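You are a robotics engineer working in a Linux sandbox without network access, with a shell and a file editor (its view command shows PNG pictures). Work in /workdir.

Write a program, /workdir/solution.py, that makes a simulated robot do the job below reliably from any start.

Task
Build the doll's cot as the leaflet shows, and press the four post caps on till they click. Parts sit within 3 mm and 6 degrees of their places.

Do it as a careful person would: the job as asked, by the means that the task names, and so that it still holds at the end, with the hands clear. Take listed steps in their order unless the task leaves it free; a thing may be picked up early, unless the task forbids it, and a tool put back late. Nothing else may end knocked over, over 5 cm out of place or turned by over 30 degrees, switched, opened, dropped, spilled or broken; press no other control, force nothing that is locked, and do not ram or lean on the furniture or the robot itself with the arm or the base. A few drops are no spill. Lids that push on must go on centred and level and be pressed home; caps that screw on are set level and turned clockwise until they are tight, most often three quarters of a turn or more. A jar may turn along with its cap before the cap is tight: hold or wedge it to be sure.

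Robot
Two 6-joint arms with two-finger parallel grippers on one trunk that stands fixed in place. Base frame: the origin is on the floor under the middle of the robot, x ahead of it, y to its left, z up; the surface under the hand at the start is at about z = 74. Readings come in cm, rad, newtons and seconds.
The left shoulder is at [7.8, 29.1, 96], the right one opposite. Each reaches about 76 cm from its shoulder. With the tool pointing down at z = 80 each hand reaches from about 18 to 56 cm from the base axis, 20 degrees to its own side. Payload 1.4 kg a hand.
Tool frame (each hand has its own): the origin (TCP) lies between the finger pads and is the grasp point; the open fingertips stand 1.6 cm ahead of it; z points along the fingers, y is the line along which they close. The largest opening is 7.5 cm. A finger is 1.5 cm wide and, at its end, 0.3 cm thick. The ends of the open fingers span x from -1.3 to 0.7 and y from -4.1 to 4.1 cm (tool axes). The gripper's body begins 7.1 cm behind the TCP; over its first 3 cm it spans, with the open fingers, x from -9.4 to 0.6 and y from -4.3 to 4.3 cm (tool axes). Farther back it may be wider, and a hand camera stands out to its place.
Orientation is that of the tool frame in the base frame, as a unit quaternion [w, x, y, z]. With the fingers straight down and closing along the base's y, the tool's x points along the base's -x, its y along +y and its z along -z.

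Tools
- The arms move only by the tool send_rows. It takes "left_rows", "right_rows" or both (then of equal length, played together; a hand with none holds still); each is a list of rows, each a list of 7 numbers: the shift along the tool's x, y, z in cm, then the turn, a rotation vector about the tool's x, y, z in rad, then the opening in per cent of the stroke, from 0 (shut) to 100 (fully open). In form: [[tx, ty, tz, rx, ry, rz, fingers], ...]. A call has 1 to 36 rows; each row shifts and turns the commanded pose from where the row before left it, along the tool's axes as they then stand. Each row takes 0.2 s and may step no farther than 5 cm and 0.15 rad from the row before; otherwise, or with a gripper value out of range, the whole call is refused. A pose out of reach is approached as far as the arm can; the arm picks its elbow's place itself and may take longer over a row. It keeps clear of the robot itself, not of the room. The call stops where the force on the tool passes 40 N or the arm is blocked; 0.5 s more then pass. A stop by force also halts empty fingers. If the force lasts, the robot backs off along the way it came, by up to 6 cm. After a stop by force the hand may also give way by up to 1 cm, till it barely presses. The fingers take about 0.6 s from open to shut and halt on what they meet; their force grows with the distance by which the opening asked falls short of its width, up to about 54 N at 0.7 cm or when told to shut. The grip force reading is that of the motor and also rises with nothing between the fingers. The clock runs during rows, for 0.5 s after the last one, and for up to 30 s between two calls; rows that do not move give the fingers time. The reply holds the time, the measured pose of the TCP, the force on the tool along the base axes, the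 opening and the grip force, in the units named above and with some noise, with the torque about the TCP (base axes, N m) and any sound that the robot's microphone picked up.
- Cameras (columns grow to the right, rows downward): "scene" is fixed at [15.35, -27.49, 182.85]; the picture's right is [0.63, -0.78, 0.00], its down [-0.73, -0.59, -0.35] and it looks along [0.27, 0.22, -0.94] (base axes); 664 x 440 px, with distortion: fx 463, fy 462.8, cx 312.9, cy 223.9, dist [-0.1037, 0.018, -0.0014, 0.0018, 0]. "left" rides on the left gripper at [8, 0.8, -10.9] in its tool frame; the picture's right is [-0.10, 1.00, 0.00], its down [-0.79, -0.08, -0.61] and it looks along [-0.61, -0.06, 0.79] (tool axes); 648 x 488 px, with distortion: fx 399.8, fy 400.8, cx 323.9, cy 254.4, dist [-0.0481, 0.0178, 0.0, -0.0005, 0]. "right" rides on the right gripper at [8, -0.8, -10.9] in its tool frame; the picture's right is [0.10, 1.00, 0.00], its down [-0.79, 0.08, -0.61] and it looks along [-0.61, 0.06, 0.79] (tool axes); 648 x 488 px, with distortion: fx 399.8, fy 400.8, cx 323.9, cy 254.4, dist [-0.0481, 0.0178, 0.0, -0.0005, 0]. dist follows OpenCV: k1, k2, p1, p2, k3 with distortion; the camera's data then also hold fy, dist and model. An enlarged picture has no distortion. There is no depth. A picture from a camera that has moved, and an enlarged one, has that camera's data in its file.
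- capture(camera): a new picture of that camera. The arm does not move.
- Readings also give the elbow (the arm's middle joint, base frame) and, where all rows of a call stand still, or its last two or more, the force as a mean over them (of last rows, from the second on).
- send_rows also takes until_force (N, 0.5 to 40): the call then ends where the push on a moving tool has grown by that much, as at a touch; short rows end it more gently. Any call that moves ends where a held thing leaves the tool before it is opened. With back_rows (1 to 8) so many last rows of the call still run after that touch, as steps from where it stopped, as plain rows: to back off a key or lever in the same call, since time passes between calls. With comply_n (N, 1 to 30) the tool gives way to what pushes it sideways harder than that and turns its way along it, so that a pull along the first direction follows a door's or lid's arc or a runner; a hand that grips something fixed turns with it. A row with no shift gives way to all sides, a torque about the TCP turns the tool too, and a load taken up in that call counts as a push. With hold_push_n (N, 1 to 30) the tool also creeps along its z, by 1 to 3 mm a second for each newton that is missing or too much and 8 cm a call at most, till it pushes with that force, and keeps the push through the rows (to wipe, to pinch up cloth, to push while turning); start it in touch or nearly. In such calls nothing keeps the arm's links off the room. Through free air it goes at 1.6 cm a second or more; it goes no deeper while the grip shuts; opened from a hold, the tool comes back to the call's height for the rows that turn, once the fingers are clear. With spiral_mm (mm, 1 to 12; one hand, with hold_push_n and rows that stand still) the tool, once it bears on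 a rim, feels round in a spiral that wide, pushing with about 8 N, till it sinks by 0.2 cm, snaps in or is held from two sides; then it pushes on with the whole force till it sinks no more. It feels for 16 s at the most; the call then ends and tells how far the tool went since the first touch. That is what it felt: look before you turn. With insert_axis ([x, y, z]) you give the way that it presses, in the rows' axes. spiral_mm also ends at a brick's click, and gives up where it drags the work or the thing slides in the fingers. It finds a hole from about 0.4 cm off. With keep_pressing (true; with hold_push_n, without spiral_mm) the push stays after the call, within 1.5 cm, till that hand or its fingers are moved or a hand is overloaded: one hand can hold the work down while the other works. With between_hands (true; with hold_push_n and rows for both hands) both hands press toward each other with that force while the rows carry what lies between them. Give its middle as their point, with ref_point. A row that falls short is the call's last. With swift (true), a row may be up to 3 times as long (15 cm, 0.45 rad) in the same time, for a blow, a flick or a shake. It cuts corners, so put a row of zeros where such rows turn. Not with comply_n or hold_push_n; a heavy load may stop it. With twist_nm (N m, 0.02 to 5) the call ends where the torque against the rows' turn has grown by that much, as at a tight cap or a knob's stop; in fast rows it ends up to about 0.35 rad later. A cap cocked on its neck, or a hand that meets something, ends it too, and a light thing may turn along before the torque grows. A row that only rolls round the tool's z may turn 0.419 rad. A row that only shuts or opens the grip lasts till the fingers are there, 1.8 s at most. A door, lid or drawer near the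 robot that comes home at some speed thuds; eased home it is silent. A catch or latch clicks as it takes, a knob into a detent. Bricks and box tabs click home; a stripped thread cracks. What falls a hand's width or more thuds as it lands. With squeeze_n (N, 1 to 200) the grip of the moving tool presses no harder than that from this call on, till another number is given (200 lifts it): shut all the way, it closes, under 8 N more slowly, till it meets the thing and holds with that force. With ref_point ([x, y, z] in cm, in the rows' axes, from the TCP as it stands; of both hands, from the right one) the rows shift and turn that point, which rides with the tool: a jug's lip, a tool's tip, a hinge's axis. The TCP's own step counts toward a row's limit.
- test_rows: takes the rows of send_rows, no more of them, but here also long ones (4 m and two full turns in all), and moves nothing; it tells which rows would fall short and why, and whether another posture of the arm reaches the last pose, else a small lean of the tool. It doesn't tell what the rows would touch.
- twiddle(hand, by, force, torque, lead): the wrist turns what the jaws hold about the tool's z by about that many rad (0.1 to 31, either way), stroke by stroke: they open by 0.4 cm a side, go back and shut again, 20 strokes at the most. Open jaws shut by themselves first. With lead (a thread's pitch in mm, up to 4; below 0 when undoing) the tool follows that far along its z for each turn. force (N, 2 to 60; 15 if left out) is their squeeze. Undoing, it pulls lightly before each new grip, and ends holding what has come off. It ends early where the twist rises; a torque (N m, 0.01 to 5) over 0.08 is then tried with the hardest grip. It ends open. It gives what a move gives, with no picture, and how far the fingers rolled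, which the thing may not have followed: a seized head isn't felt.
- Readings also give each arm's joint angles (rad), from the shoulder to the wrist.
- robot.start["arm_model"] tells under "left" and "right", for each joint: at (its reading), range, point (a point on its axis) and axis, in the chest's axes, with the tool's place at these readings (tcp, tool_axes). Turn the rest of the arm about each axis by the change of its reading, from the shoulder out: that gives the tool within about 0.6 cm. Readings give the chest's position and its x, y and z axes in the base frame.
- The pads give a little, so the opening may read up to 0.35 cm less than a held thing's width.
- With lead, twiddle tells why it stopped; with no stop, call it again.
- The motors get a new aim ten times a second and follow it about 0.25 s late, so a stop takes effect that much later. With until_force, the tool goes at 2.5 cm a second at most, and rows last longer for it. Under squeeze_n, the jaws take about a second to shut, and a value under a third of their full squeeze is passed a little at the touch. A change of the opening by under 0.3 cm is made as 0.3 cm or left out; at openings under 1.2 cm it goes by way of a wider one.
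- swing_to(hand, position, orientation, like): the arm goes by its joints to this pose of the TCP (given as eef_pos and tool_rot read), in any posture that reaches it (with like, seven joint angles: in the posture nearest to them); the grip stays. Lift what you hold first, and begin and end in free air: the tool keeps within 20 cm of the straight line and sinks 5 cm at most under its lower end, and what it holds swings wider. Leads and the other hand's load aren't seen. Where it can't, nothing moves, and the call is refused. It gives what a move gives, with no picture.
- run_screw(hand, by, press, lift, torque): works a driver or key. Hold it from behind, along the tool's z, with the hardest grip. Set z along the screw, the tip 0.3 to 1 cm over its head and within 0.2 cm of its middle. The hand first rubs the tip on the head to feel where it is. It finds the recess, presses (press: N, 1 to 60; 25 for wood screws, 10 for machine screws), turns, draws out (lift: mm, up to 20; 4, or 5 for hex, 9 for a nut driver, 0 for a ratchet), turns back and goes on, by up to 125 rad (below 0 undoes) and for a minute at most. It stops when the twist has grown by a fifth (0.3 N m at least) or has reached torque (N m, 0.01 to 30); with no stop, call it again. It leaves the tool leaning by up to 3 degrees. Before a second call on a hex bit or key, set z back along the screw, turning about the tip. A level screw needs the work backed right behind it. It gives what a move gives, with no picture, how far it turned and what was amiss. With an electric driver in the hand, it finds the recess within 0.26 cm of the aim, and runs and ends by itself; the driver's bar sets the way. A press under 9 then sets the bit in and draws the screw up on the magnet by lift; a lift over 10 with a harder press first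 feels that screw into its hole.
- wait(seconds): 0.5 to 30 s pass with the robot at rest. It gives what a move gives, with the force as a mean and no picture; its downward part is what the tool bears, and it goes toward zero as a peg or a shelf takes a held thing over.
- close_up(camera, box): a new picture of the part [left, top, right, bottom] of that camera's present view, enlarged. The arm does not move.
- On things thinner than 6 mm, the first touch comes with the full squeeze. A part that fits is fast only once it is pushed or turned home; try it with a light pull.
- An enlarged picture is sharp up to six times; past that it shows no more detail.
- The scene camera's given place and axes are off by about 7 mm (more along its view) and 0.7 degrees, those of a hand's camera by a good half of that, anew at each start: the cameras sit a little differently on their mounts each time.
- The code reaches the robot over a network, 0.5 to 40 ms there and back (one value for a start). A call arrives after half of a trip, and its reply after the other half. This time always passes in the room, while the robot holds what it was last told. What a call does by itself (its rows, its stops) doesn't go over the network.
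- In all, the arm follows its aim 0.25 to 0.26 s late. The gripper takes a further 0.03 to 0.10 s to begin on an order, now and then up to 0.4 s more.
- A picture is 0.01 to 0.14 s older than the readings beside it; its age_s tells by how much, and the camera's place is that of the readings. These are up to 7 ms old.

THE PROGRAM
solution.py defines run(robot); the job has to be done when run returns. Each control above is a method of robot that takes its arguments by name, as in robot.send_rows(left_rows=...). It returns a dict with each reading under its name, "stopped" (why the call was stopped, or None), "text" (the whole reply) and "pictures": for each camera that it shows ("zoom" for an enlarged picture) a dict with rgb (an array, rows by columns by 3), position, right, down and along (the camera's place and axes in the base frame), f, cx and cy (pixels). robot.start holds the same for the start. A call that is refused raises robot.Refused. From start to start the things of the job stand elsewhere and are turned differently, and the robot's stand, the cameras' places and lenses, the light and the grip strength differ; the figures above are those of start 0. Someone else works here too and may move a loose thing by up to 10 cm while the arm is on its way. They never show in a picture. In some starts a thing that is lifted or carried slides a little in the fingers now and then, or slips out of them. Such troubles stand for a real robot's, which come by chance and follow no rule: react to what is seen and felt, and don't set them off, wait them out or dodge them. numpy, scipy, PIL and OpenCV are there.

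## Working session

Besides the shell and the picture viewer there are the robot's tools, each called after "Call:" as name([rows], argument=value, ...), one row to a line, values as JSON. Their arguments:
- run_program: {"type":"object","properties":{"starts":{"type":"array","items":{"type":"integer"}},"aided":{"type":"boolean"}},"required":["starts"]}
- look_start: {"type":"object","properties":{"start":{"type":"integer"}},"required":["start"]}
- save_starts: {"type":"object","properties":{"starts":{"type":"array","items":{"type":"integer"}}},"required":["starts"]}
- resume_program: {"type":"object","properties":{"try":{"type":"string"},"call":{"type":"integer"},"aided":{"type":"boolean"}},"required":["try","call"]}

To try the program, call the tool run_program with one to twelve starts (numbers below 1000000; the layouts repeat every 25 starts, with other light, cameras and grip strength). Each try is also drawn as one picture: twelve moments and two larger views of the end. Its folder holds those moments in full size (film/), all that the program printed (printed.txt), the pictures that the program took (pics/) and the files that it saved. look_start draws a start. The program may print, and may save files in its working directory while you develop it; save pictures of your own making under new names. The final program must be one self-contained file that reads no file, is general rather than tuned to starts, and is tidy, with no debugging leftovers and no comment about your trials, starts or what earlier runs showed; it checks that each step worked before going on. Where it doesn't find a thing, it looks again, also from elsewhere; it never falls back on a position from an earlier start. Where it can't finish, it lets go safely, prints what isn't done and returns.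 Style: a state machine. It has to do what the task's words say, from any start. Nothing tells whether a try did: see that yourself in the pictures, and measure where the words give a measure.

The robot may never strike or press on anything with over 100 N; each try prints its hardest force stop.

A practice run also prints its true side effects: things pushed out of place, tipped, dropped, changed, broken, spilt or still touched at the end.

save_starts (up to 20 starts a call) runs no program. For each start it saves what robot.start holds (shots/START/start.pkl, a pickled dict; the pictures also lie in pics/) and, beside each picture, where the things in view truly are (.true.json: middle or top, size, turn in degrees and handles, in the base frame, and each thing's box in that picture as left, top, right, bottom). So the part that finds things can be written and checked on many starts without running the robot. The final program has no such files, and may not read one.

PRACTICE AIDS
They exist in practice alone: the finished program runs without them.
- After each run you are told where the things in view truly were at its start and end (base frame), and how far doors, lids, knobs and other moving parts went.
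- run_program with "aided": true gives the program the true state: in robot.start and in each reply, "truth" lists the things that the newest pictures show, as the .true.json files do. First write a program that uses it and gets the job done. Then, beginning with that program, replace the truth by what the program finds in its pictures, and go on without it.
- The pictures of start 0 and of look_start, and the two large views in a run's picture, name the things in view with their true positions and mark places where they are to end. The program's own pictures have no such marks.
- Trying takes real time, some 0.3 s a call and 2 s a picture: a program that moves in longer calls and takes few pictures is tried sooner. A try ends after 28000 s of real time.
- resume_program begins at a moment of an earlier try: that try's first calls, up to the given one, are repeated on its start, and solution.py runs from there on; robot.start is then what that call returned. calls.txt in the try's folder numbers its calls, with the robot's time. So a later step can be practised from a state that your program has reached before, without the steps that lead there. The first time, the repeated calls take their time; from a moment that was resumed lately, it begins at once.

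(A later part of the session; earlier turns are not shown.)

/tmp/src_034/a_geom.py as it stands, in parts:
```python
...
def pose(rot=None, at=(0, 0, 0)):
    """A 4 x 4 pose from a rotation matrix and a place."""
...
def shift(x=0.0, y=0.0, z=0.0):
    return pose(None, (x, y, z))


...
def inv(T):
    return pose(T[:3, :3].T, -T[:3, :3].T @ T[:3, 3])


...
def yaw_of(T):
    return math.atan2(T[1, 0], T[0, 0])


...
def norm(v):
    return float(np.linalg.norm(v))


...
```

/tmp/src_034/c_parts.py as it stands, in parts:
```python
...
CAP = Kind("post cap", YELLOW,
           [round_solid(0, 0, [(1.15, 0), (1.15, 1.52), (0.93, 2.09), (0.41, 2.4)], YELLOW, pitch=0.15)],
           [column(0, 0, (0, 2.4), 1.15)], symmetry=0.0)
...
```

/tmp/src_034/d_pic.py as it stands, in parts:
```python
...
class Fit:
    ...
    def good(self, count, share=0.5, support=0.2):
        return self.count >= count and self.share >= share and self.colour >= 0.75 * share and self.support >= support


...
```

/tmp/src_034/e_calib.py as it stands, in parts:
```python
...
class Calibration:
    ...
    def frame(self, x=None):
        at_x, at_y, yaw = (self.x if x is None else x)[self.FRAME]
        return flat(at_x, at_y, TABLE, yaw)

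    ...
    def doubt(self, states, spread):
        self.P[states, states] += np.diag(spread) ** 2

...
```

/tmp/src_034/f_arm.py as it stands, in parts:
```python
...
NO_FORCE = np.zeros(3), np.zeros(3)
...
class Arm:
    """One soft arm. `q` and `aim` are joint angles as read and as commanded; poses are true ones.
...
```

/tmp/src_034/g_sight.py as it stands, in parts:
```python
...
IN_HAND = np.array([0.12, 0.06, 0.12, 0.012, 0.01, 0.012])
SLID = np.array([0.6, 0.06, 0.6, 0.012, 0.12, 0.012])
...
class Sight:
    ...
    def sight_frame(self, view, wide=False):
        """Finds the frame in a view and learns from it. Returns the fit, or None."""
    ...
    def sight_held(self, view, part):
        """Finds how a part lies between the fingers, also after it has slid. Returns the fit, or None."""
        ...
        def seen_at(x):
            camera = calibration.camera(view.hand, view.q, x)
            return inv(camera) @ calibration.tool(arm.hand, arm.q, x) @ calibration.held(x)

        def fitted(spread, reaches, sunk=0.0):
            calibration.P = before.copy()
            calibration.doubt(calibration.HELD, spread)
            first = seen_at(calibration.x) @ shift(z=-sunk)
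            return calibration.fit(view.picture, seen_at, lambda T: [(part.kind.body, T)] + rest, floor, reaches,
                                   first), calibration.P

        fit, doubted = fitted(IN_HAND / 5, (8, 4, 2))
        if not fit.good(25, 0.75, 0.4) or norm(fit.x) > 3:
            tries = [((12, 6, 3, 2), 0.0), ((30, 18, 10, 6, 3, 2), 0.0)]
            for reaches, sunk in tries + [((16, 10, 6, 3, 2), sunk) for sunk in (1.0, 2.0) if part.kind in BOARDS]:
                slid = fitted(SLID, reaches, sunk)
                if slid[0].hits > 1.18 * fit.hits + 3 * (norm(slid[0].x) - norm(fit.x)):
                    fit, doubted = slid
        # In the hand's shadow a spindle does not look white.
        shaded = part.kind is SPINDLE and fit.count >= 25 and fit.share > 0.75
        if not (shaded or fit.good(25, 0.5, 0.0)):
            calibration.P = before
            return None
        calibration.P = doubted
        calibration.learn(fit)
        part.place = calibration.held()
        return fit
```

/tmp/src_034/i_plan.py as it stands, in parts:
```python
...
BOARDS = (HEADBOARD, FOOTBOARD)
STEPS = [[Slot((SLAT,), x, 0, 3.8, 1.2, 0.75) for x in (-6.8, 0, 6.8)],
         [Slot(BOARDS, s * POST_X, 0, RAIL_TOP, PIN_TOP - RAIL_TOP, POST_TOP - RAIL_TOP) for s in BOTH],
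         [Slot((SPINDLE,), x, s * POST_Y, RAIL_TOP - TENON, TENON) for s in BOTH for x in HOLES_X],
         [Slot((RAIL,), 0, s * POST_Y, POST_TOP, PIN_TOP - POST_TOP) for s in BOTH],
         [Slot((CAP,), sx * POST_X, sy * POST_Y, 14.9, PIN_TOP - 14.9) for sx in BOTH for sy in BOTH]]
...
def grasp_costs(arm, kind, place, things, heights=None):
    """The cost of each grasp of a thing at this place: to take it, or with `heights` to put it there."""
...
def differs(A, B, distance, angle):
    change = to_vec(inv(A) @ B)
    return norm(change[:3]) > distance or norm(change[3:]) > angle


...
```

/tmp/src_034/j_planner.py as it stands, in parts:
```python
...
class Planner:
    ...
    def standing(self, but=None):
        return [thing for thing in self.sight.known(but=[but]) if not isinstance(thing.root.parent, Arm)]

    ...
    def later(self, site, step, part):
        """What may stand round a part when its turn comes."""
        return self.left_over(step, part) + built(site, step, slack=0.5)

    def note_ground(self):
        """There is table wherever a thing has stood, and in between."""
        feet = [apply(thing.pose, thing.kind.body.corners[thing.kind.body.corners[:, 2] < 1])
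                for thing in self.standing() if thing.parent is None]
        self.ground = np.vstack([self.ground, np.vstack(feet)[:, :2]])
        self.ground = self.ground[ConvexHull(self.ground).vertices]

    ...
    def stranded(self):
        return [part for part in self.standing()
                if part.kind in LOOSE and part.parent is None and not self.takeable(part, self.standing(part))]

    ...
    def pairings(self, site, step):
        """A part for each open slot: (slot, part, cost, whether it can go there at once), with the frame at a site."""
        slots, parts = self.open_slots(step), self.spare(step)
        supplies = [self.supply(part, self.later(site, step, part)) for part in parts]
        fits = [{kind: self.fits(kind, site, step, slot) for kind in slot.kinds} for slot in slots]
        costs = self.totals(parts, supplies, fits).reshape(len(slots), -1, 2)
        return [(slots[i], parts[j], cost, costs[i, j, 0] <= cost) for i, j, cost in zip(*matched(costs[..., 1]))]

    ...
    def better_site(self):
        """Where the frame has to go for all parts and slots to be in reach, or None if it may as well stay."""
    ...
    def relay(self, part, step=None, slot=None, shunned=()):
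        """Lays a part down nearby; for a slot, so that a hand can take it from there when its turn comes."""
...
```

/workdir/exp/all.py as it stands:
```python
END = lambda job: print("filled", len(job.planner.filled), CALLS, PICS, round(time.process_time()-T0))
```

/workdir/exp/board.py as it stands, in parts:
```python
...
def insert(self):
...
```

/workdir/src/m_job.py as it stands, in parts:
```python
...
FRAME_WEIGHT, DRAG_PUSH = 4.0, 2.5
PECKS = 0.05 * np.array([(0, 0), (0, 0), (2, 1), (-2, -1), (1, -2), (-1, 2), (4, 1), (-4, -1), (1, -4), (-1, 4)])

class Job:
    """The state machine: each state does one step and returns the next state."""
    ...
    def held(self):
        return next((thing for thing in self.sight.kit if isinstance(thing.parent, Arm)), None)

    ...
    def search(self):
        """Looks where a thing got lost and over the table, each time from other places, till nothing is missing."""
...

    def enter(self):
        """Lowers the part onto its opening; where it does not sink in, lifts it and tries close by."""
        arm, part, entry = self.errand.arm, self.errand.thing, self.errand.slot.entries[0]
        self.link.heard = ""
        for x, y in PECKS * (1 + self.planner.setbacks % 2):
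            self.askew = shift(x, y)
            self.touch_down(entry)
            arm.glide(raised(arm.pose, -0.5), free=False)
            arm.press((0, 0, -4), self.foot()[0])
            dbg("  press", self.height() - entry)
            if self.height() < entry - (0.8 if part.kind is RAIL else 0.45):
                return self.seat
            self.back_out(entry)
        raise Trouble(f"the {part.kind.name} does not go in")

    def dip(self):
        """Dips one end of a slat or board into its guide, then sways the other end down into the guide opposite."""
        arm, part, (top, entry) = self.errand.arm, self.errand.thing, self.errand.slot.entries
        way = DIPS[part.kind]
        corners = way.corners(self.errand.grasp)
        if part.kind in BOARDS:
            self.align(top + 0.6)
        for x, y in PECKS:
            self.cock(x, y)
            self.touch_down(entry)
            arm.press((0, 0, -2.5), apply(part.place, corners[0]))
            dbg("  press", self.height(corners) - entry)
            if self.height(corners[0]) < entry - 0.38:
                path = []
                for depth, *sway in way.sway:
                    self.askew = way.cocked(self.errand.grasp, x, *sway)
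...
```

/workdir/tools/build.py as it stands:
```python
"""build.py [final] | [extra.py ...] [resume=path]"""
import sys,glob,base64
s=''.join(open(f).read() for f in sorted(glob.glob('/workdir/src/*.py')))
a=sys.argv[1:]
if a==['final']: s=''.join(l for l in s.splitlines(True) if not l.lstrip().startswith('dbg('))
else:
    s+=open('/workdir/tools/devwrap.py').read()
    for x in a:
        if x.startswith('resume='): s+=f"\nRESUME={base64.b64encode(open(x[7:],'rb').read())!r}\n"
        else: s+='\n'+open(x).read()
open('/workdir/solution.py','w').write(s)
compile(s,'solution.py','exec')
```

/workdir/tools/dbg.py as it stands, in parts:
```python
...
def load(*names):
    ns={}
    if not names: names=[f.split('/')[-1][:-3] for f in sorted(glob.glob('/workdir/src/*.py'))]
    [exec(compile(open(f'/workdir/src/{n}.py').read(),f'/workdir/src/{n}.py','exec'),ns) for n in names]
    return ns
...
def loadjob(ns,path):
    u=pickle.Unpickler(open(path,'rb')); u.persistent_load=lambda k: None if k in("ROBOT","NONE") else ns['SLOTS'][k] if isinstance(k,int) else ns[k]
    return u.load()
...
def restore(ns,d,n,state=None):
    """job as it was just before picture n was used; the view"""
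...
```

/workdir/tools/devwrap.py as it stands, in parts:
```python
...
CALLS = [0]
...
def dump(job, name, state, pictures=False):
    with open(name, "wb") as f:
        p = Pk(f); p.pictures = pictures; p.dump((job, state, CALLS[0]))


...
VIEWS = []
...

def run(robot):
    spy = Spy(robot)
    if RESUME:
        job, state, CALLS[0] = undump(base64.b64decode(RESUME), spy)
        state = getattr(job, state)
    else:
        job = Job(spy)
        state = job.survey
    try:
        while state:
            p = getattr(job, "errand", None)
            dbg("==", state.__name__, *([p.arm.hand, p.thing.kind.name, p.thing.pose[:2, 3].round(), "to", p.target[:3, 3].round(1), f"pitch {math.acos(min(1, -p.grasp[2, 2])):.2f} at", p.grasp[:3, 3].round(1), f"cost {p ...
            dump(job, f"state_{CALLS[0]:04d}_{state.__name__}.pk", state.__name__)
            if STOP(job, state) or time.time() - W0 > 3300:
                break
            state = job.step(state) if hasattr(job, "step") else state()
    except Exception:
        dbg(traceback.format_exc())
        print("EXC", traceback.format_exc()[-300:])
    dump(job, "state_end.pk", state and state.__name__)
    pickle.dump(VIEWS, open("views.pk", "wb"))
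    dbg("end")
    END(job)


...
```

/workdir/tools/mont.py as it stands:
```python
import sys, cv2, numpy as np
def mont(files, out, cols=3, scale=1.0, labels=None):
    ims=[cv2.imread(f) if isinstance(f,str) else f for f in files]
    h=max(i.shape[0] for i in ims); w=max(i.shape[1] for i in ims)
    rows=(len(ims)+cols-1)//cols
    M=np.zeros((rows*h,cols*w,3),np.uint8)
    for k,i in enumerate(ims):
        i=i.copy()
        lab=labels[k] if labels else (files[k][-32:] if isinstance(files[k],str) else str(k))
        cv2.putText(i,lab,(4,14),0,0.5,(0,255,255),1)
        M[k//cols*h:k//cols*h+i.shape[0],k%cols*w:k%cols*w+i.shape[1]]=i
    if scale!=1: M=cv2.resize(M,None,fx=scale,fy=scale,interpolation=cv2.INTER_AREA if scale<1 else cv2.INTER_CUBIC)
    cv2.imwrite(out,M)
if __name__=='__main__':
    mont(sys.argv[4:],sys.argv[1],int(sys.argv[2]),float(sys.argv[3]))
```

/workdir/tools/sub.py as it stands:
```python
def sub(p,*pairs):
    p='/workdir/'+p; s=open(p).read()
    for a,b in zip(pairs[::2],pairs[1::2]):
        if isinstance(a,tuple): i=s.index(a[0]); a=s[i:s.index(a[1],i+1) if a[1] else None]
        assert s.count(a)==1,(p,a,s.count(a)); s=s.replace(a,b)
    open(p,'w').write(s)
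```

```bash
cd /workdir && cat /tmp/dry.txt | cut -c1-300; cat > /tmp/a.py <<'E'
import sys,re,collections; sys.path.insert(0,'tools')
from dbg import *
ns=load(); ns['dbg']=lambda *a:None
globals().update({k:v for k,v in ns.items() if not k.startswith('__')})
C=collections.defaultdict(collections.Counter)
for f in sorted(glob.glob('runs/03[0123]_*/log.txt')):
    n=0;kind=None;M=[]
    for l in open(f):
        m=re.search(r'== carry \w+ ([a-z ]+) \[',l)
        if m: kind=m[1]; n=0
        if '  press' in l: n+=1
        if '== seat' in l: C[kind][n]+=1
        if 'not go in' in l: C[kind][99]+=1
        m=re.search(r'\] miss \[([^\]]*)\]',l)
        if m: M.append(np.linalg.norm(np.array(m[1].split(),float)[:3]))
    d=f[:-8]; fr=[]
    if '033' in f or '032' in f:
      for s in sorted(glob.glob(d+'/state_*_enter.pk'))[::3]:
        job,_,_=loadjob(ns,s); fr.append(job.errand.arm.friction)
      if fr: print(d[5:],len(M),np.percentile(M,[50,90,100]).round(2),np.degrees(np.median(fr,0)).round(2),np.degrees(np.max(fr,0)).round(2))
for k,c in C.items(): print(k,sorted(c.items()))
E
python3 /tmp/a.py
```

```text
032_start217 53 [0.16 0.31 0.39] [0.31 0.6  0.57 0.56 0.31 0.4 ] [0.44 0.73 0.59 0.63 0.46 0.74]
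032_start300 63 [0.13 0.31 0.94] [0.23 0.62 0.58 0.46 0.37 0.41] [0.29 0.72 0.72 0.76 0.51 0.68]
032_start301 46 [0.17 0.31 0.83] [0.25 0.73 0.41 0.54 0.37 0.4 ] [0.29 0.8  0.8  0.57 0.5  0.53]
032_start302 54 [0.19 0.52 0.7 ] [0.26 0.53 0.88 0.53 0.41 0.3 ] [0.29 0.69 0.95 0.69 0.93 0.71]
032_start303 54 [0.18 0.39 0.65] [0.28 0.67 0.38 0.56 0.36 0.45] [0.37 0.8  0.76 0.7  0.7  0.61]
032_start304 62 [0.18 0.34 0.78] [0.24 0.76 0.48 0.54 0.47 0.49] [0.55 0.87 0.65 0.62 0.56 0.6 ]
032_start305 55 [0.15 0.33 0.86] [0.28 0.37 0.44 0.55 0.51 0.38] [0.52 0.54 0.94 0.8  0.56 0.5 ]
032_start307 93 [0.18 0.4  0.77] [0.27 0.74 0.75 0.5  0.31 0.44] [0.4  0.9  0.9  0.57 0.4  0.56]
032_start308 50 [0.17 0.48 0.63] [0.27 0.86 0.44 0.58 0.54 0.44] [0.32 0.89 0.58 0.73 0.7  0.51]
032_start309 50 [0.16 0.31 0.49] [0.34 0.64 0.5  0.39 0.43 0.38] [0.42 0.75 0.73 0.75 0.46 0.44]
032_start311 48 [0.2  0.35 0.73] [0.32 0.66 0.44 0.69 0.33 0.31] [0.43 0.68 0.88 0.89 0.41 0.46]
032_start323 46 [0.16 0.36 0.54] [0.29 0.69 0.56 0.5  0.53 0.37] [0.37 0.77 0.67 0.73 0.66 0.51]
033_start400 60 [0.16 0.49 0.94] [0.29 0.73 0.61 0.42 0.42 0.38] [0.37 0.77 0.83 0.51 0.46 0.39]
033_start402 59 [0.18 0.4  0.55] [0.27 0.61 0.42 0.65 0.41 0.48] [0.36 0.81 0.79 0.7  0.71 0.7 ]
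033_start405 31 [0.1  0.2  0.24] [0.47 0.67 0.42 0.39 0.45 0.44] [0.56 0.76 0.74 0.5  0.62 0.75]
033_start408 55 [0.15 0.38 0.57] [0.22 0.74 0.59 0.54 0.43 0.37] [0.5  0.82 0.67 0.62 0.47 0.48]
033_start410 48 [0.13 0.31 0.49] [0.29 0.62 0.38 0.42 0.47 0.3 ] [0.36 0.84 0.67 0.7  0.51 0.49]
033_start412 92 [0.15 0.38 0.65] [0.22 0.8  0.64 0.45 0.46 0.29] [0.34 0.85 0.76 0.58 0.63 0.4 ]
033_start413 42 [0.14 0.32 0.41] [0.3  0.64 0.42 0.6  0.45 0.41] [0.54 0.78 0.6  0.65 0.62 0.54]
033_start414 75 [0.15 0.37 0.66] [0.23 0.68 0.62 0.55 0.46 0.41] [0.33 0.86 0.71 0.67 0.52 0.47]
033_start418 38 [0.15 0.54 0.75] [0.34 0.7  0.61 0.59 0.49 0.33] [0.38 0.89 0.92 0.63 0.68 0.41]
033_start419 59 [0.18 0.47 0.69] [0.36 0.62 0.51 0.67 0.36 0.48] [0.37 0.67 0.85 0.92 0.44 0.55]
033_start421 48 [0.12 0.27 0.46] [0.29 0.75 0.68 0.73 0.39 0.34] [0.45 0.82 0.87 0.95 0.61 0.79]
slat [(1, 128), (2, 9), (3, 2), (4, 1), (8, 1)]
footboard [(1, 37), (2, 7), (3, 1), (4, 1), (7, 1)]
headboard [(1, 26), (2, 6), (3, 4), (4, 7), (5, 1), (6, 2)]
spindle [(1, 295), (2, 51), (3, 12), (4, 5), (5, 2), (6, 1), (7, 1), (10, 1), (99, 3)]
top rail [(1, 73), (2, 9), (3, 6), (4, 2), (5, 1), (99, 2)]
post cap [(1, 159), (2, 10), (3, 7), (5, 2), (6, 1), (7, 1)]
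```

```bash
cd /workdir && cat src/e_calib.py; sleep 120; cat /tmp/dry.txt | cut -c1-300
```

```text
# ---------------------------------------------------------------- calibration

OFFSETS, SAGS, PLAYS, MOUNTING = slice(0, 6), slice(6, 9), slice(9, 15), slice(15, 21)
BASE, SKEW, STRETCH = slice(21, 24), slice(24, 27), 27
PLAY_SPREAD = np.array([0.0025, 0.0013, 0.0013, 0.0015, 0.0015, 0.0015])
ARM_SPREAD = np.r_[0.012, 0.01, 0.012, 0.06, 0.04, 0.05, [0.005] * 3, PLAY_SPREAD, 0.25, 0.25, 0.45, [0.005] * 3,
                   1.3, 0.5, 0.4, [0.25] * 3, 0.2]


class Calibration:
    """A Kalman filter for how the hands and their cameras truly lie, where the frame stands and how a part is held.

    Each arm has joint offsets, sag under its weight, play that lasts till a joint moves, its camera's seat,
    a shift of its base, a shift that turns with the shoulder, and a change of the tool's length.
    """

    ARMS, FRAME, HELD = {"left": slice(0, 28), "right": slice(28, 56)}, slice(56, 59), slice(59, 65)

    def __init__(self):
        self.x, self.P = np.zeros(65), np.diag(np.r_[ARM_SPREAD, ARM_SPREAD, np.ones(9)] ** 2)
        self.posture, self.gripped = {hand: np.zeros(6) for hand in SIDE}, np.eye(4)
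        for hand in SIDE:
            own = self.x[self.ARMS[hand]]
            own[SAGS], own[SKEW], own[STRETCH] = 0.007, (-0.35, 0.2 * SIDE[hand], 0), -0.25

    @staticmethod
    def joint_errors(own, q):
        slopes = np.cumsum(q[..., 1:4], -1) - [0, FOREARM_KINK, 0]
        levers = np.cumsum((np.sin(slopes) * [UPPER_ARM, FOREARM, 15.0])[..., ::-1], -1)[..., ::-1] / 30
        errors = np.zeros_like(q) + own[OFFSETS] + own[PLAYS]
        errors[..., 1:4] += own[SAGS] * levers
        return errors

    @staticmethod
    def shifts(own, hand, q, T):
        return own[BASE] + hinge(2, SIDE[hand] * q[..., 0])[..., :3, :3] @ own[SKEW] + own[STRETCH] * T[..., :3, 2]

    def tool(self, hand, q, x=None):
        """The tool's true pose for readings, or for a stack of them."""
        own = (self.x if x is None else x)[self.ARMS[hand]]
        T = forward(hand, q + self.joint_errors(own, q))
        return moved(T, self.shifts(own, hand, q, T))

    def solve(self, hand, T):
        """The readings at which the tool truly has a pose, or each of a stack of poses."""
        own = self.x[self.ARMS[hand]]
        q = inverse(hand, moved(T, -self.shifts(own, hand, inverse(hand, T), T)))
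        return q - self.joint_errors(own, q - own[OFFSETS])

    def mount(self, hand, x=None):
        return MOUNT[hand] @ from_vec((self.x if x is None else x)[self.ARMS[hand]][MOUNTING])

    def camera(self, hand, q, x=None):
        return self.tool(hand, q, x) @ self.mount(hand, x)

    def frame(self, x=None):
        at_x, at_y, yaw = (self.x if x is None else x)[self.FRAME]
        return flat(at_x, at_y, TABLE, yaw)

    def held(self, x=None):
        """The held part's pose in its tool's axes."""
        return from_vec((self.x if x is None else x)[self.HELD]) @ self.gripped

    def doubt(self, states, spread):
        self.P[states, states] += np.diag(spread) ** 2

    def restart(self, states, values, spread):
        """Forgets what was known about some states."""
        self.x[states] = values
        self.P[states, :] = self.P[:, states] = 0
        self.doubt(states, spread)

    def put_frame(self, T, spread):
        self.restart(self.FRAME, (T[0, 3], T[1, 3], yaw_of(T)), spread)

    def put_held(self, place, spread):
        self.gripped = place
        self.restart(self.HELD, 0, spread)

    def renew_play(self, hand, q):
        kept = np.ones(len(self.x))
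        plays = np.arange(len(self.x))[self.ARMS[hand]][PLAYS]
        kept[plays] = np.exp(-abs(q - self.posture[hand]) / 0.006)
        self.x, self.P = self.x * kept, self.P * np.outer(kept, kept)
        self.P[plays, plays] += (1 - kept[plays] ** 2) * PLAY_SPREAD ** 2
        self.posture[hand] = q

    def slope(self, seen_at, x):
        """How the pose `seen_at(x)` changes with the state, in its own axes."""
        back = inv(seen_at(x))
        changes = [back @ seen_at(x + 1e-5 * e) for e in np.eye(len(x))]
        return np.array([(*D[:3, 3], D[2, 1], D[0, 2], D[1, 0]) for D in changes]).T / 1e-5

    def fit(self, picture, seen_at, scene_at, floor, reaches, first=None, tracked=1):
        """Fits a pose before the camera that the state predicts, as freely as the state's doubt allows.

        `floor` is what no picture can tell: a shift, a turn, and a share of the distance from the camera.
        """
        expected, H = seen_at(self.x), self.slope(seen_at, self.x)
        farther = floor[2] * np.r_[inv(expected)[:3, 3], 0, 0, 0]
        floor = np.diag(np.repeat(floor[:2], 3) ** 2) + np.outer(farther, farther)
        root = np.linalg.cholesky(H @ self.P @ H.T + floor)
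        start = None if first is None else np.linalg.solve(root, to_vec(inv(expected) @ first))
        fit = Fit(picture, lambda u: scene_at(expected @ from_vec(root @ u)), np.ones(6), reaches, tracked, start)
        fit.pose, fit.seen_at, fit.floor = expected @ from_vec(root @ fit.x), seen_at, floor
        fit.doubt = root @ np.linalg.inv(fit.info) @ root.T
        return fit

    def learn(self, fit):
        x = self.x
        for _ in range(2):
            H = self.slope(fit.seen_at, x)
            S = H @ self.P @ H.T + fit.floor
            gain = self.P @ H.T @ np.linalg.inv(S)
            x = self.x + gain @ (to_vec(inv(fit.seen_at(x)) @ fit.pose) + H @ (x - self.x))
        self.x, self.P = x, self.P - gain @ (S - fit.doubt) @ gain.T
        self.P = (self.P + self.P.T) / 2

    def learn_touch(self, gap_at, spread):
        """Learns that a gap, which `gap_at(x)` works out from the state, is closed."""
        gap = gap_at(self.x)
        H = np.array([gap_at(self.x + 1e-5 * e) - gap for e in np.eye(len(self.x))]) / 1e-5
        gain = self.P @ H / (H @ self.P @ H + spread ** 2)
        self.x, self.P = self.x - gain * gap, self.P - np.outer(gain, H @ self.P)
```

```bash
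cd /workdir && python3 - <<'E'
import sys; sys.path.insert(0,'tools')
from sub import sub
sub('src/g_sight.py',
('        def fitted(spread, reaches, sunk=0.0):','        # In the hand\'s shadow'),
'''        def fitted(spread, reaches, first=None):
            calibration.P = before.copy()
            calibration.doubt(calibration.HELD, spread)
            return calibration.fit(view.picture, seen_at, lambda T: [(part.kind.body, T)] + rest, floor, reaches,
                                   first), calibration.P

        fit, doubted = fitted(IN_HAND / 5, (8, 4, 2))
        if not fit.good(25, 0.75, 0.4) or norm(fit.x) > 3:
            now = seen_at(calibration.x)
            tries = [((12, 6, 3, 2), now, 1.18), ((30, 18, 10, 6, 3, 2), now, 1.18)]
            tries += [((16, 10, 6, 3, 2), now @ shift(z=-sunk), 1.18) for sunk in (1.0, 2.0) if part.kind in BOARDS]
            if differs(calibration.held(), calibration.gripped, 0.2, 0.015):
                tries.append(((8, 4, 2), now @ inv(calibration.held()) @ calibration.gripped, 1.08))
            for reaches, first, better in tries:
                slid = fitted(SLID, reaches, first)
                if slid[0].hits > better * fit.hits + 3 * (norm(slid[0].x) - norm(fit.x)):
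                    fit, doubted = slid
''')
sub('src/m_job.py',
'PECKS = 0.05 * np.array([(0, 0), (0, 0), (2, 1), (-2, -1), (1, -2), (-1, 2), (4, 1), (-4, -1), (1, -4), (-1, 4)])',
'PECKS = 0.05 * np.array([(0, 0), (0, 0), (2, 1), (-2, -1), (1, -2), (-1, 2)])',
'''    def enter(self):''','''    def pecks(self):
        """Where to try beside the opening's seeming place; in every other round farther off."""
        return PECKS * (1 + self.planner.setbacks % 2)

    def enter(self):''',
'for x, y in PECKS * (1 + self.planner.setbacks % 2):','for x, y in self.pecks():',
'for x, y in PECKS:','for x, y in self.pecks():')
E
cat > /tmp/a.py <<'E'
import sys; sys.path.insert(0,'tools')
from dbg import *
ns=load(); ns['dbg']=lambda *a:None
globals().update({k:v for k,v in ns.items() if not k.startswith('__')})
d='runs/033_start412'; ims=[]
for n in (197,199,201,203,205,211,247,248,249,250):
    job,v=restore(ns,d,n); part=job.errand.thing
    job.sight.sight_frame(v)
    was=job.calibration.x[59:].copy(); f=job.sight.sight_held(v,part); print(n,v.hand,was,job.calibration.x[59:],f and (f.count,f.hits))
E
python3 /tmp/a.py; cat /tmp/dry.txt | cut -c1-300
```

```text
197 left [ 0.118  0.004 -0.047 -0.008  0.025  0.004] [ 0.075 -0.005  0.004 -0.007  0.037  0.003] (np.int64(66), np.int64(59))
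199 left [ 0.075 -0.005  0.004 -0.007  0.037  0.003] [ 0.049 -0.01   0.026 -0.005  0.04   0.002] (np.int64(78), np.int64(63))
201 left [ 0.048 -0.01   0.027 -0.005  0.04   0.002] [ 0.041 -0.011  0.032 -0.004  0.04   0.002] (np.int64(70), np.int64(62))
203 left [ 0.041 -0.011  0.032 -0.004  0.04   0.002] [ 0.036 -0.01   0.037 -0.005  0.042  0.002] (np.int64(69), np.int64(60))
205 left [ 0.037 -0.011  0.037 -0.005  0.042  0.002] [ 0.032 -0.012  0.039 -0.004  0.043  0.002] (np.int64(72), np.int64(66))
211 left [ 0.029 -0.012  0.046 -0.004  0.044  0.001] [ 0.027 -0.012  0.048 -0.004  0.045  0.001] (np.int64(57), np.int64(54))
247 left [ 0.013 -0.021  0.05  -0.003  0.049  0.001] [ 0.014 -0.02  -0.016 -0.001  0.001  0.   ] (np.int64(111), np.int64(101))
248 left [ 0.006 -0.019  0.052 -0.003  0.049  0.001] [ 0.    -0.019  0.002 -0.001  0.003  0.   ] (np.int64(114), np.int64(102))
249 left [-0.001 -0.02   0.058 -0.004  0.048  0.001] [-0.007 -0.021  0.065 -0.004  0.048  0.001] (np.int64(110), np.int64(94))
250 left [-0.007 -0.021  0.065 -0.004  0.048  0.001] [-0.013 -0.022  0.07  -0.004  0.047  0.001] (np.int64(110), np.int64(92))
```

```bash
cd /workdir && python3 - <<'E'
import sys; sys.path.insert(0,'tools')
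from sub import sub
sub('tools/devwrap.py','''def run(robot):''','''SENDS = []
_send = Arm.send
def send(self, aims, still=0):
    rec = dict(call=CALLS[0], hand=self.hand, who=sys._getframe(1).f_code.co_name, by=sys._getframe(2).f_code.co_name, q0=self.q, aim0=self.aim.copy(), ways=self.ways.copy(), friction=self.friction.copy(), effort=self.effort is not NO_FORCE, n=len(aims), last=np.reshape(aims, (-1, 6))[-4:])
    _send(self, aims, still)
    SENDS.append(dict(rec, q1=self.q, aim1=self.aim.copy()))
Arm.send = send


def run(robot):''','''    pickle.dump(VIEWS, open("views.pk", "wb"))''','''    pickle.dump(VIEWS, open("views.pk", "wb"))
    pickle.dump(SENDS, open("sends.pk", "wb"))''')
E
python3 tools/build.py exp/all.py; sleep 100; cat /tmp/pa.txt /tmp/pb.txt | sort -s -n | cut -c1-260
```

```text
0: drag:slat set_: cap set_:rame t t t hand:oard d d e e e <held spindle enter 30> <placed spindle 15> e e e e e <frame carry 55> l l <frame carry 86> <frame enter 82> p p p p {The cot is built.} [3968, 585] 67s
1: drag:slat set_:rame t t t d <frame dip 90> d e e e <frame enter 97> <held spindle enter 26> <placed spindle 5> e e e e e <frame carry 81> l l p <frame carry 93> <frame enter 96> p p p {The cot is built.} [3547, 556] 37s
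2: set_: cap set_:rame t t t d d <frame carry 92> <frame enter 85> e e e e e e e e <frame carry 84> <frame carry 74> <frame enter 72> l l p p p <frame carry 94> <frame enter 94> p {The cot is built.} [3909, 599] 55s
3: set_: cap set_:rame t t t d hand:oard d e e e e e e e e <frame carry 98> <frame carry 97> <frame enter 96> l l <frame carry 77> <frame enter 76> p p p p {The cot is built.} [3822, 602] 61s
4: set_:slat t t t d d e e e e e e e e <frame carry 78> <frame enter 96> l l p p p p {The cot is built.} [3486, 547] 46s
5: drag:slat t t t d d e e e e <frame carry 88> <frame enter 82> e e e e <frame carry 74> l l p p p p {The cot is built.} [3445, 528] 22s
6: set_:rame t t t d d e e e e e e e <frame enter 90> e <frame carry 75> l l p p p {Setback: there is no way to go on.} <frame approach 90> p {The cot is built.} [3464, 551] 120s
7: set_:rame t t t d <placed footboard 17> d e e e e e e e e l l p <frame carry 77> <frame enter 76> p p p {The cot is built.} [3704, 549] 49s
8: set_: cap t t t d hand:oard d e e e e e e e e <frame carry 70> <frame enter 95> l l p p p p {The cot is built.} [3753, 572] 32s
9: set_:rame t t t d d e e e e e e e e <frame carry 62> <frame carry 99> <frame enter 99> l l <frame carry 77> <frame enter 75> p p p p {The cot is built.} [3470, 545] 34s
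10: drag:slat set_: cap set_:rame drag:slat t t t <frame dip 99> d d e e e e e e e e <frame carry 62> <frame carry 99> <frame enter 97> l l p p p p {The cot is built.} [3798, 593] 34s
11: set_:rame t t t d d e e e e e e <held spindle carry 28> <held spindle enter 22> e e l l <frame carry 77> <frame enter 75> p p p p {The cot is built.} [3565, 552] 31s
12: set_: cap set_:rame t t t d d <frame carry 98> <frame enter 92> e e e e e e e e <frame carry 65> <frame carry 98> <frame enter 96> l l p p p p {The cot is built.} [3577, 563] 28s
13: drag:slat set_:slat set_:rame t t t d d e e e e e e e e <frame carry 83> l l p p p p {The cot is built.} [3852, 570] 31s
14: set_:rame t t t <frame dip 72> <frame dip 80> d d e e e e e e e e <frame carry 71> <frame enter 95> l l p p p <frame enter 99> p {The cot is built.} [3577, 545] 26s
15: set_: cap set_:rame t t t d d e e e e e e e e <frame carry 83> l l p <frame carry 77> <frame enter 76> p p p {The cot is built.} [3490, 555] 30s
17: t t t d d e e e e e e e e l l <frame carry 77> <frame enter 76> p p p p {The cot is built.} [3319, 519] 13s
19: t t t d d e e e e e e e e <frame carry 80> l l <frame carry 99> <frame enter 96> p p p p {The cot is built.} [3340, 525] 25s
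21: drag:rail set_:rame t t drag:rail t d d <frame carry 48> <placed spindle 0> e <frame enter 95> e e e <held spindle enter 27> <placed spindle 5> e e e e <frame carry 62> <frame carry 98> <frame enter 95> l l <frame carry 77> <frame enter 76> p <frame carry 
```

```bash
cd /workdir && cat > /tmp/a.py <<'E'
import sys; sys.path.insert(0,'tools')
from dbg import *
ns=load(); ns['dbg']=lambda *a:None
globals().update({k:v for k,v in ns.items() if not k.startswith('__')})
L=pickle.load(open('layouts.pk','rb')); START=pickle.load(open('/workdir/shots/0/start.pkl','rb'))
class R: start=dict(START,t=0); Refused=KeyError
job=Job(R)
for t,p in zip(job.sight.kit,L[6]): t.place=p
P=job.planner; P.note_ground()
print('frame',job.frame.pose[:2,3],yaw_of(job.frame.pose))
for c in job.sight.kit:
    if c.kind is CAP:
        print(c.pose[:3,3],[ (grasp_costs(a,CAP,c.pose,th).min(1)).round(1) for a in [job.arms['right']] for th in (P.standing(c),[])])
print([ (t.kind.name,t.pose[:2,3].round()) for t in P.stranded()])
s=P.better_site(); print(s[:2,3],yaw_of(s))
job.frame.place=s
c=min((c for c in job.sight.kit if c.kind is CAP),key=lambda c:c.pose[0,3])
for th in (P.standing(c),P.later(s,STEPS[-1],c)): print(grasp_costs(job.arms['right'],CAP,c.pose,th).min(1).round(1))
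for slot,part,cost,direct in P.pairings(s,STEPS[-1]): print(part.pose[:2,3],cost,direct, P.relay(part,STEPS[-1],slot) if not direct else '')
E
python3 /tmp/a.py; cat /tmp/pa.txt /tmp/pb.txt | sort -s -n | tail -8 | cut -c1-400
```

```text
frame [ 35.984 -13.788] 1.567458241923494
[ 23.615 -20.002  74.   ] [array([inf, inf, inf, 1.6, 2.4, 4.5, 3.9, inf, inf, inf]), array([inf, 0.7, 0.7, 0.9, 1.8, 4.2, 3.9, 2.5, 2.2, 2. ])]
[24.778 -8.681 74.   ] [array([ inf,  inf,  inf,  inf,  inf,  inf, 17.3,  7.1,  inf,  inf]), array([inf, 0.8, 0.7, 0.5, 0.6, 0.8, 0.9, 0.9, 1. , 1. ])]
[ 17.439 -49.41   74.   ] [array([inf, 1.1, 0.7, 0.9, 1.2, 2.2, 2.3, 2.5, 5.8, 3.3]), array([inf, 0.7, 0.7, 0.9, 1.2, 2.2, 2.3, 2.5, 5.8, 3.3])]
[16.463 -7.636 74.   ] [array([inf, inf, inf, inf, inf, inf, inf, inf, inf, inf]), array([inf, 2.1, inf, inf, inf, inf, inf, inf, inf, inf])]
[('post cap', array([16., -8.]))]
[ 39.5 -16. ] 1.5707963267948966
[inf inf inf inf inf inf inf inf inf inf]
[inf inf inf inf inf inf inf inf inf inf]
[ 17.439 -49.41 ] 4.250909918310536 True 
[16.463 -7.636] 11.010682715086247 False None
[ 23.615 -20.002] 4.125255559133789 True 
[24.778 -8.681] 3.5050955296182686 True 
13: drag:slat set_:slat set_:rame t t t d d e e e e e e e e <frame carry 83> l l p p p p {The cot is built.} [3852, 570] 31s
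14: set_:rame t t t <frame dip 72> <frame dip 80> d d e e e e e e e e <frame carry 71> <frame enter 95> l l p p p <frame enter 99> p {The cot is built.} [3577, 545] 26s
15: set_: cap set_:rame t t t d d e e e e e e e e <frame carry 83> l l p <frame carry 77> <frame enter 76> p p p {The cot is built.} [3490, 555] 30s
16: set_: cap set_:rame t t t d <frame dip 99> d e e e e <frame enter 93> e e e e <frame carry 77> l l p p p p {The cot is built.} [3621, 584] 37s
17: t t t d d e e e e e e e e l l <frame carry 77> <frame enter 76> p p p p {The cot is built.} [3319, 519] 13s
19: t t t d d e e e e e e e e <frame carry 80> l l <frame carry 99> <frame enter 96> p p p p {The cot is built.} [3340, 525] 25s
21: drag:rail set_:rame t t drag:rail t d d <frame carry 48> <placed spindle 0> e <frame enter 95> e e e <held spindle enter 27> <placed spindle 5> e e e e <frame carry 62> <frame carry 98> <frame enter 95> l l <frame carry 77> <frame enter 76> p <frame carry 77> <frame enter 76> p p p {The cot is built.} [3683, 568] 50s
23: set_: cap set_:rame t t t hand:oard d d <frame carry 53> <frame enter 52> e e e e e e <held spindle enter 31> <placed spindle 14> e <held spindle carry 26> <frame enter 99> <held spindle enter 19> e <frame carry 78> <frame carry 70> <frame enter 76> l l <frame carry 77> <frame enter 76> p p p p {The cot is built.} [3844, 586] 88s
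```

```bash
cd /workdir && wc -l src/*.py && cat /tmp/dry.txt | tail -40
```

```text
   189 src/a_geom.py
    79 src/b_solid.py
   223 src/c_parts.py
   245 src/d_pic.py
   126 src/e_calib.py
   181 src/f_arm.py
   333 src/g_sight.py
    91 src/h_route.py
   253 src/i_plan.py
   379 src/j_planner.py
   116 src/l_moves.py
   554 src/m_job.py
  2769 total
```

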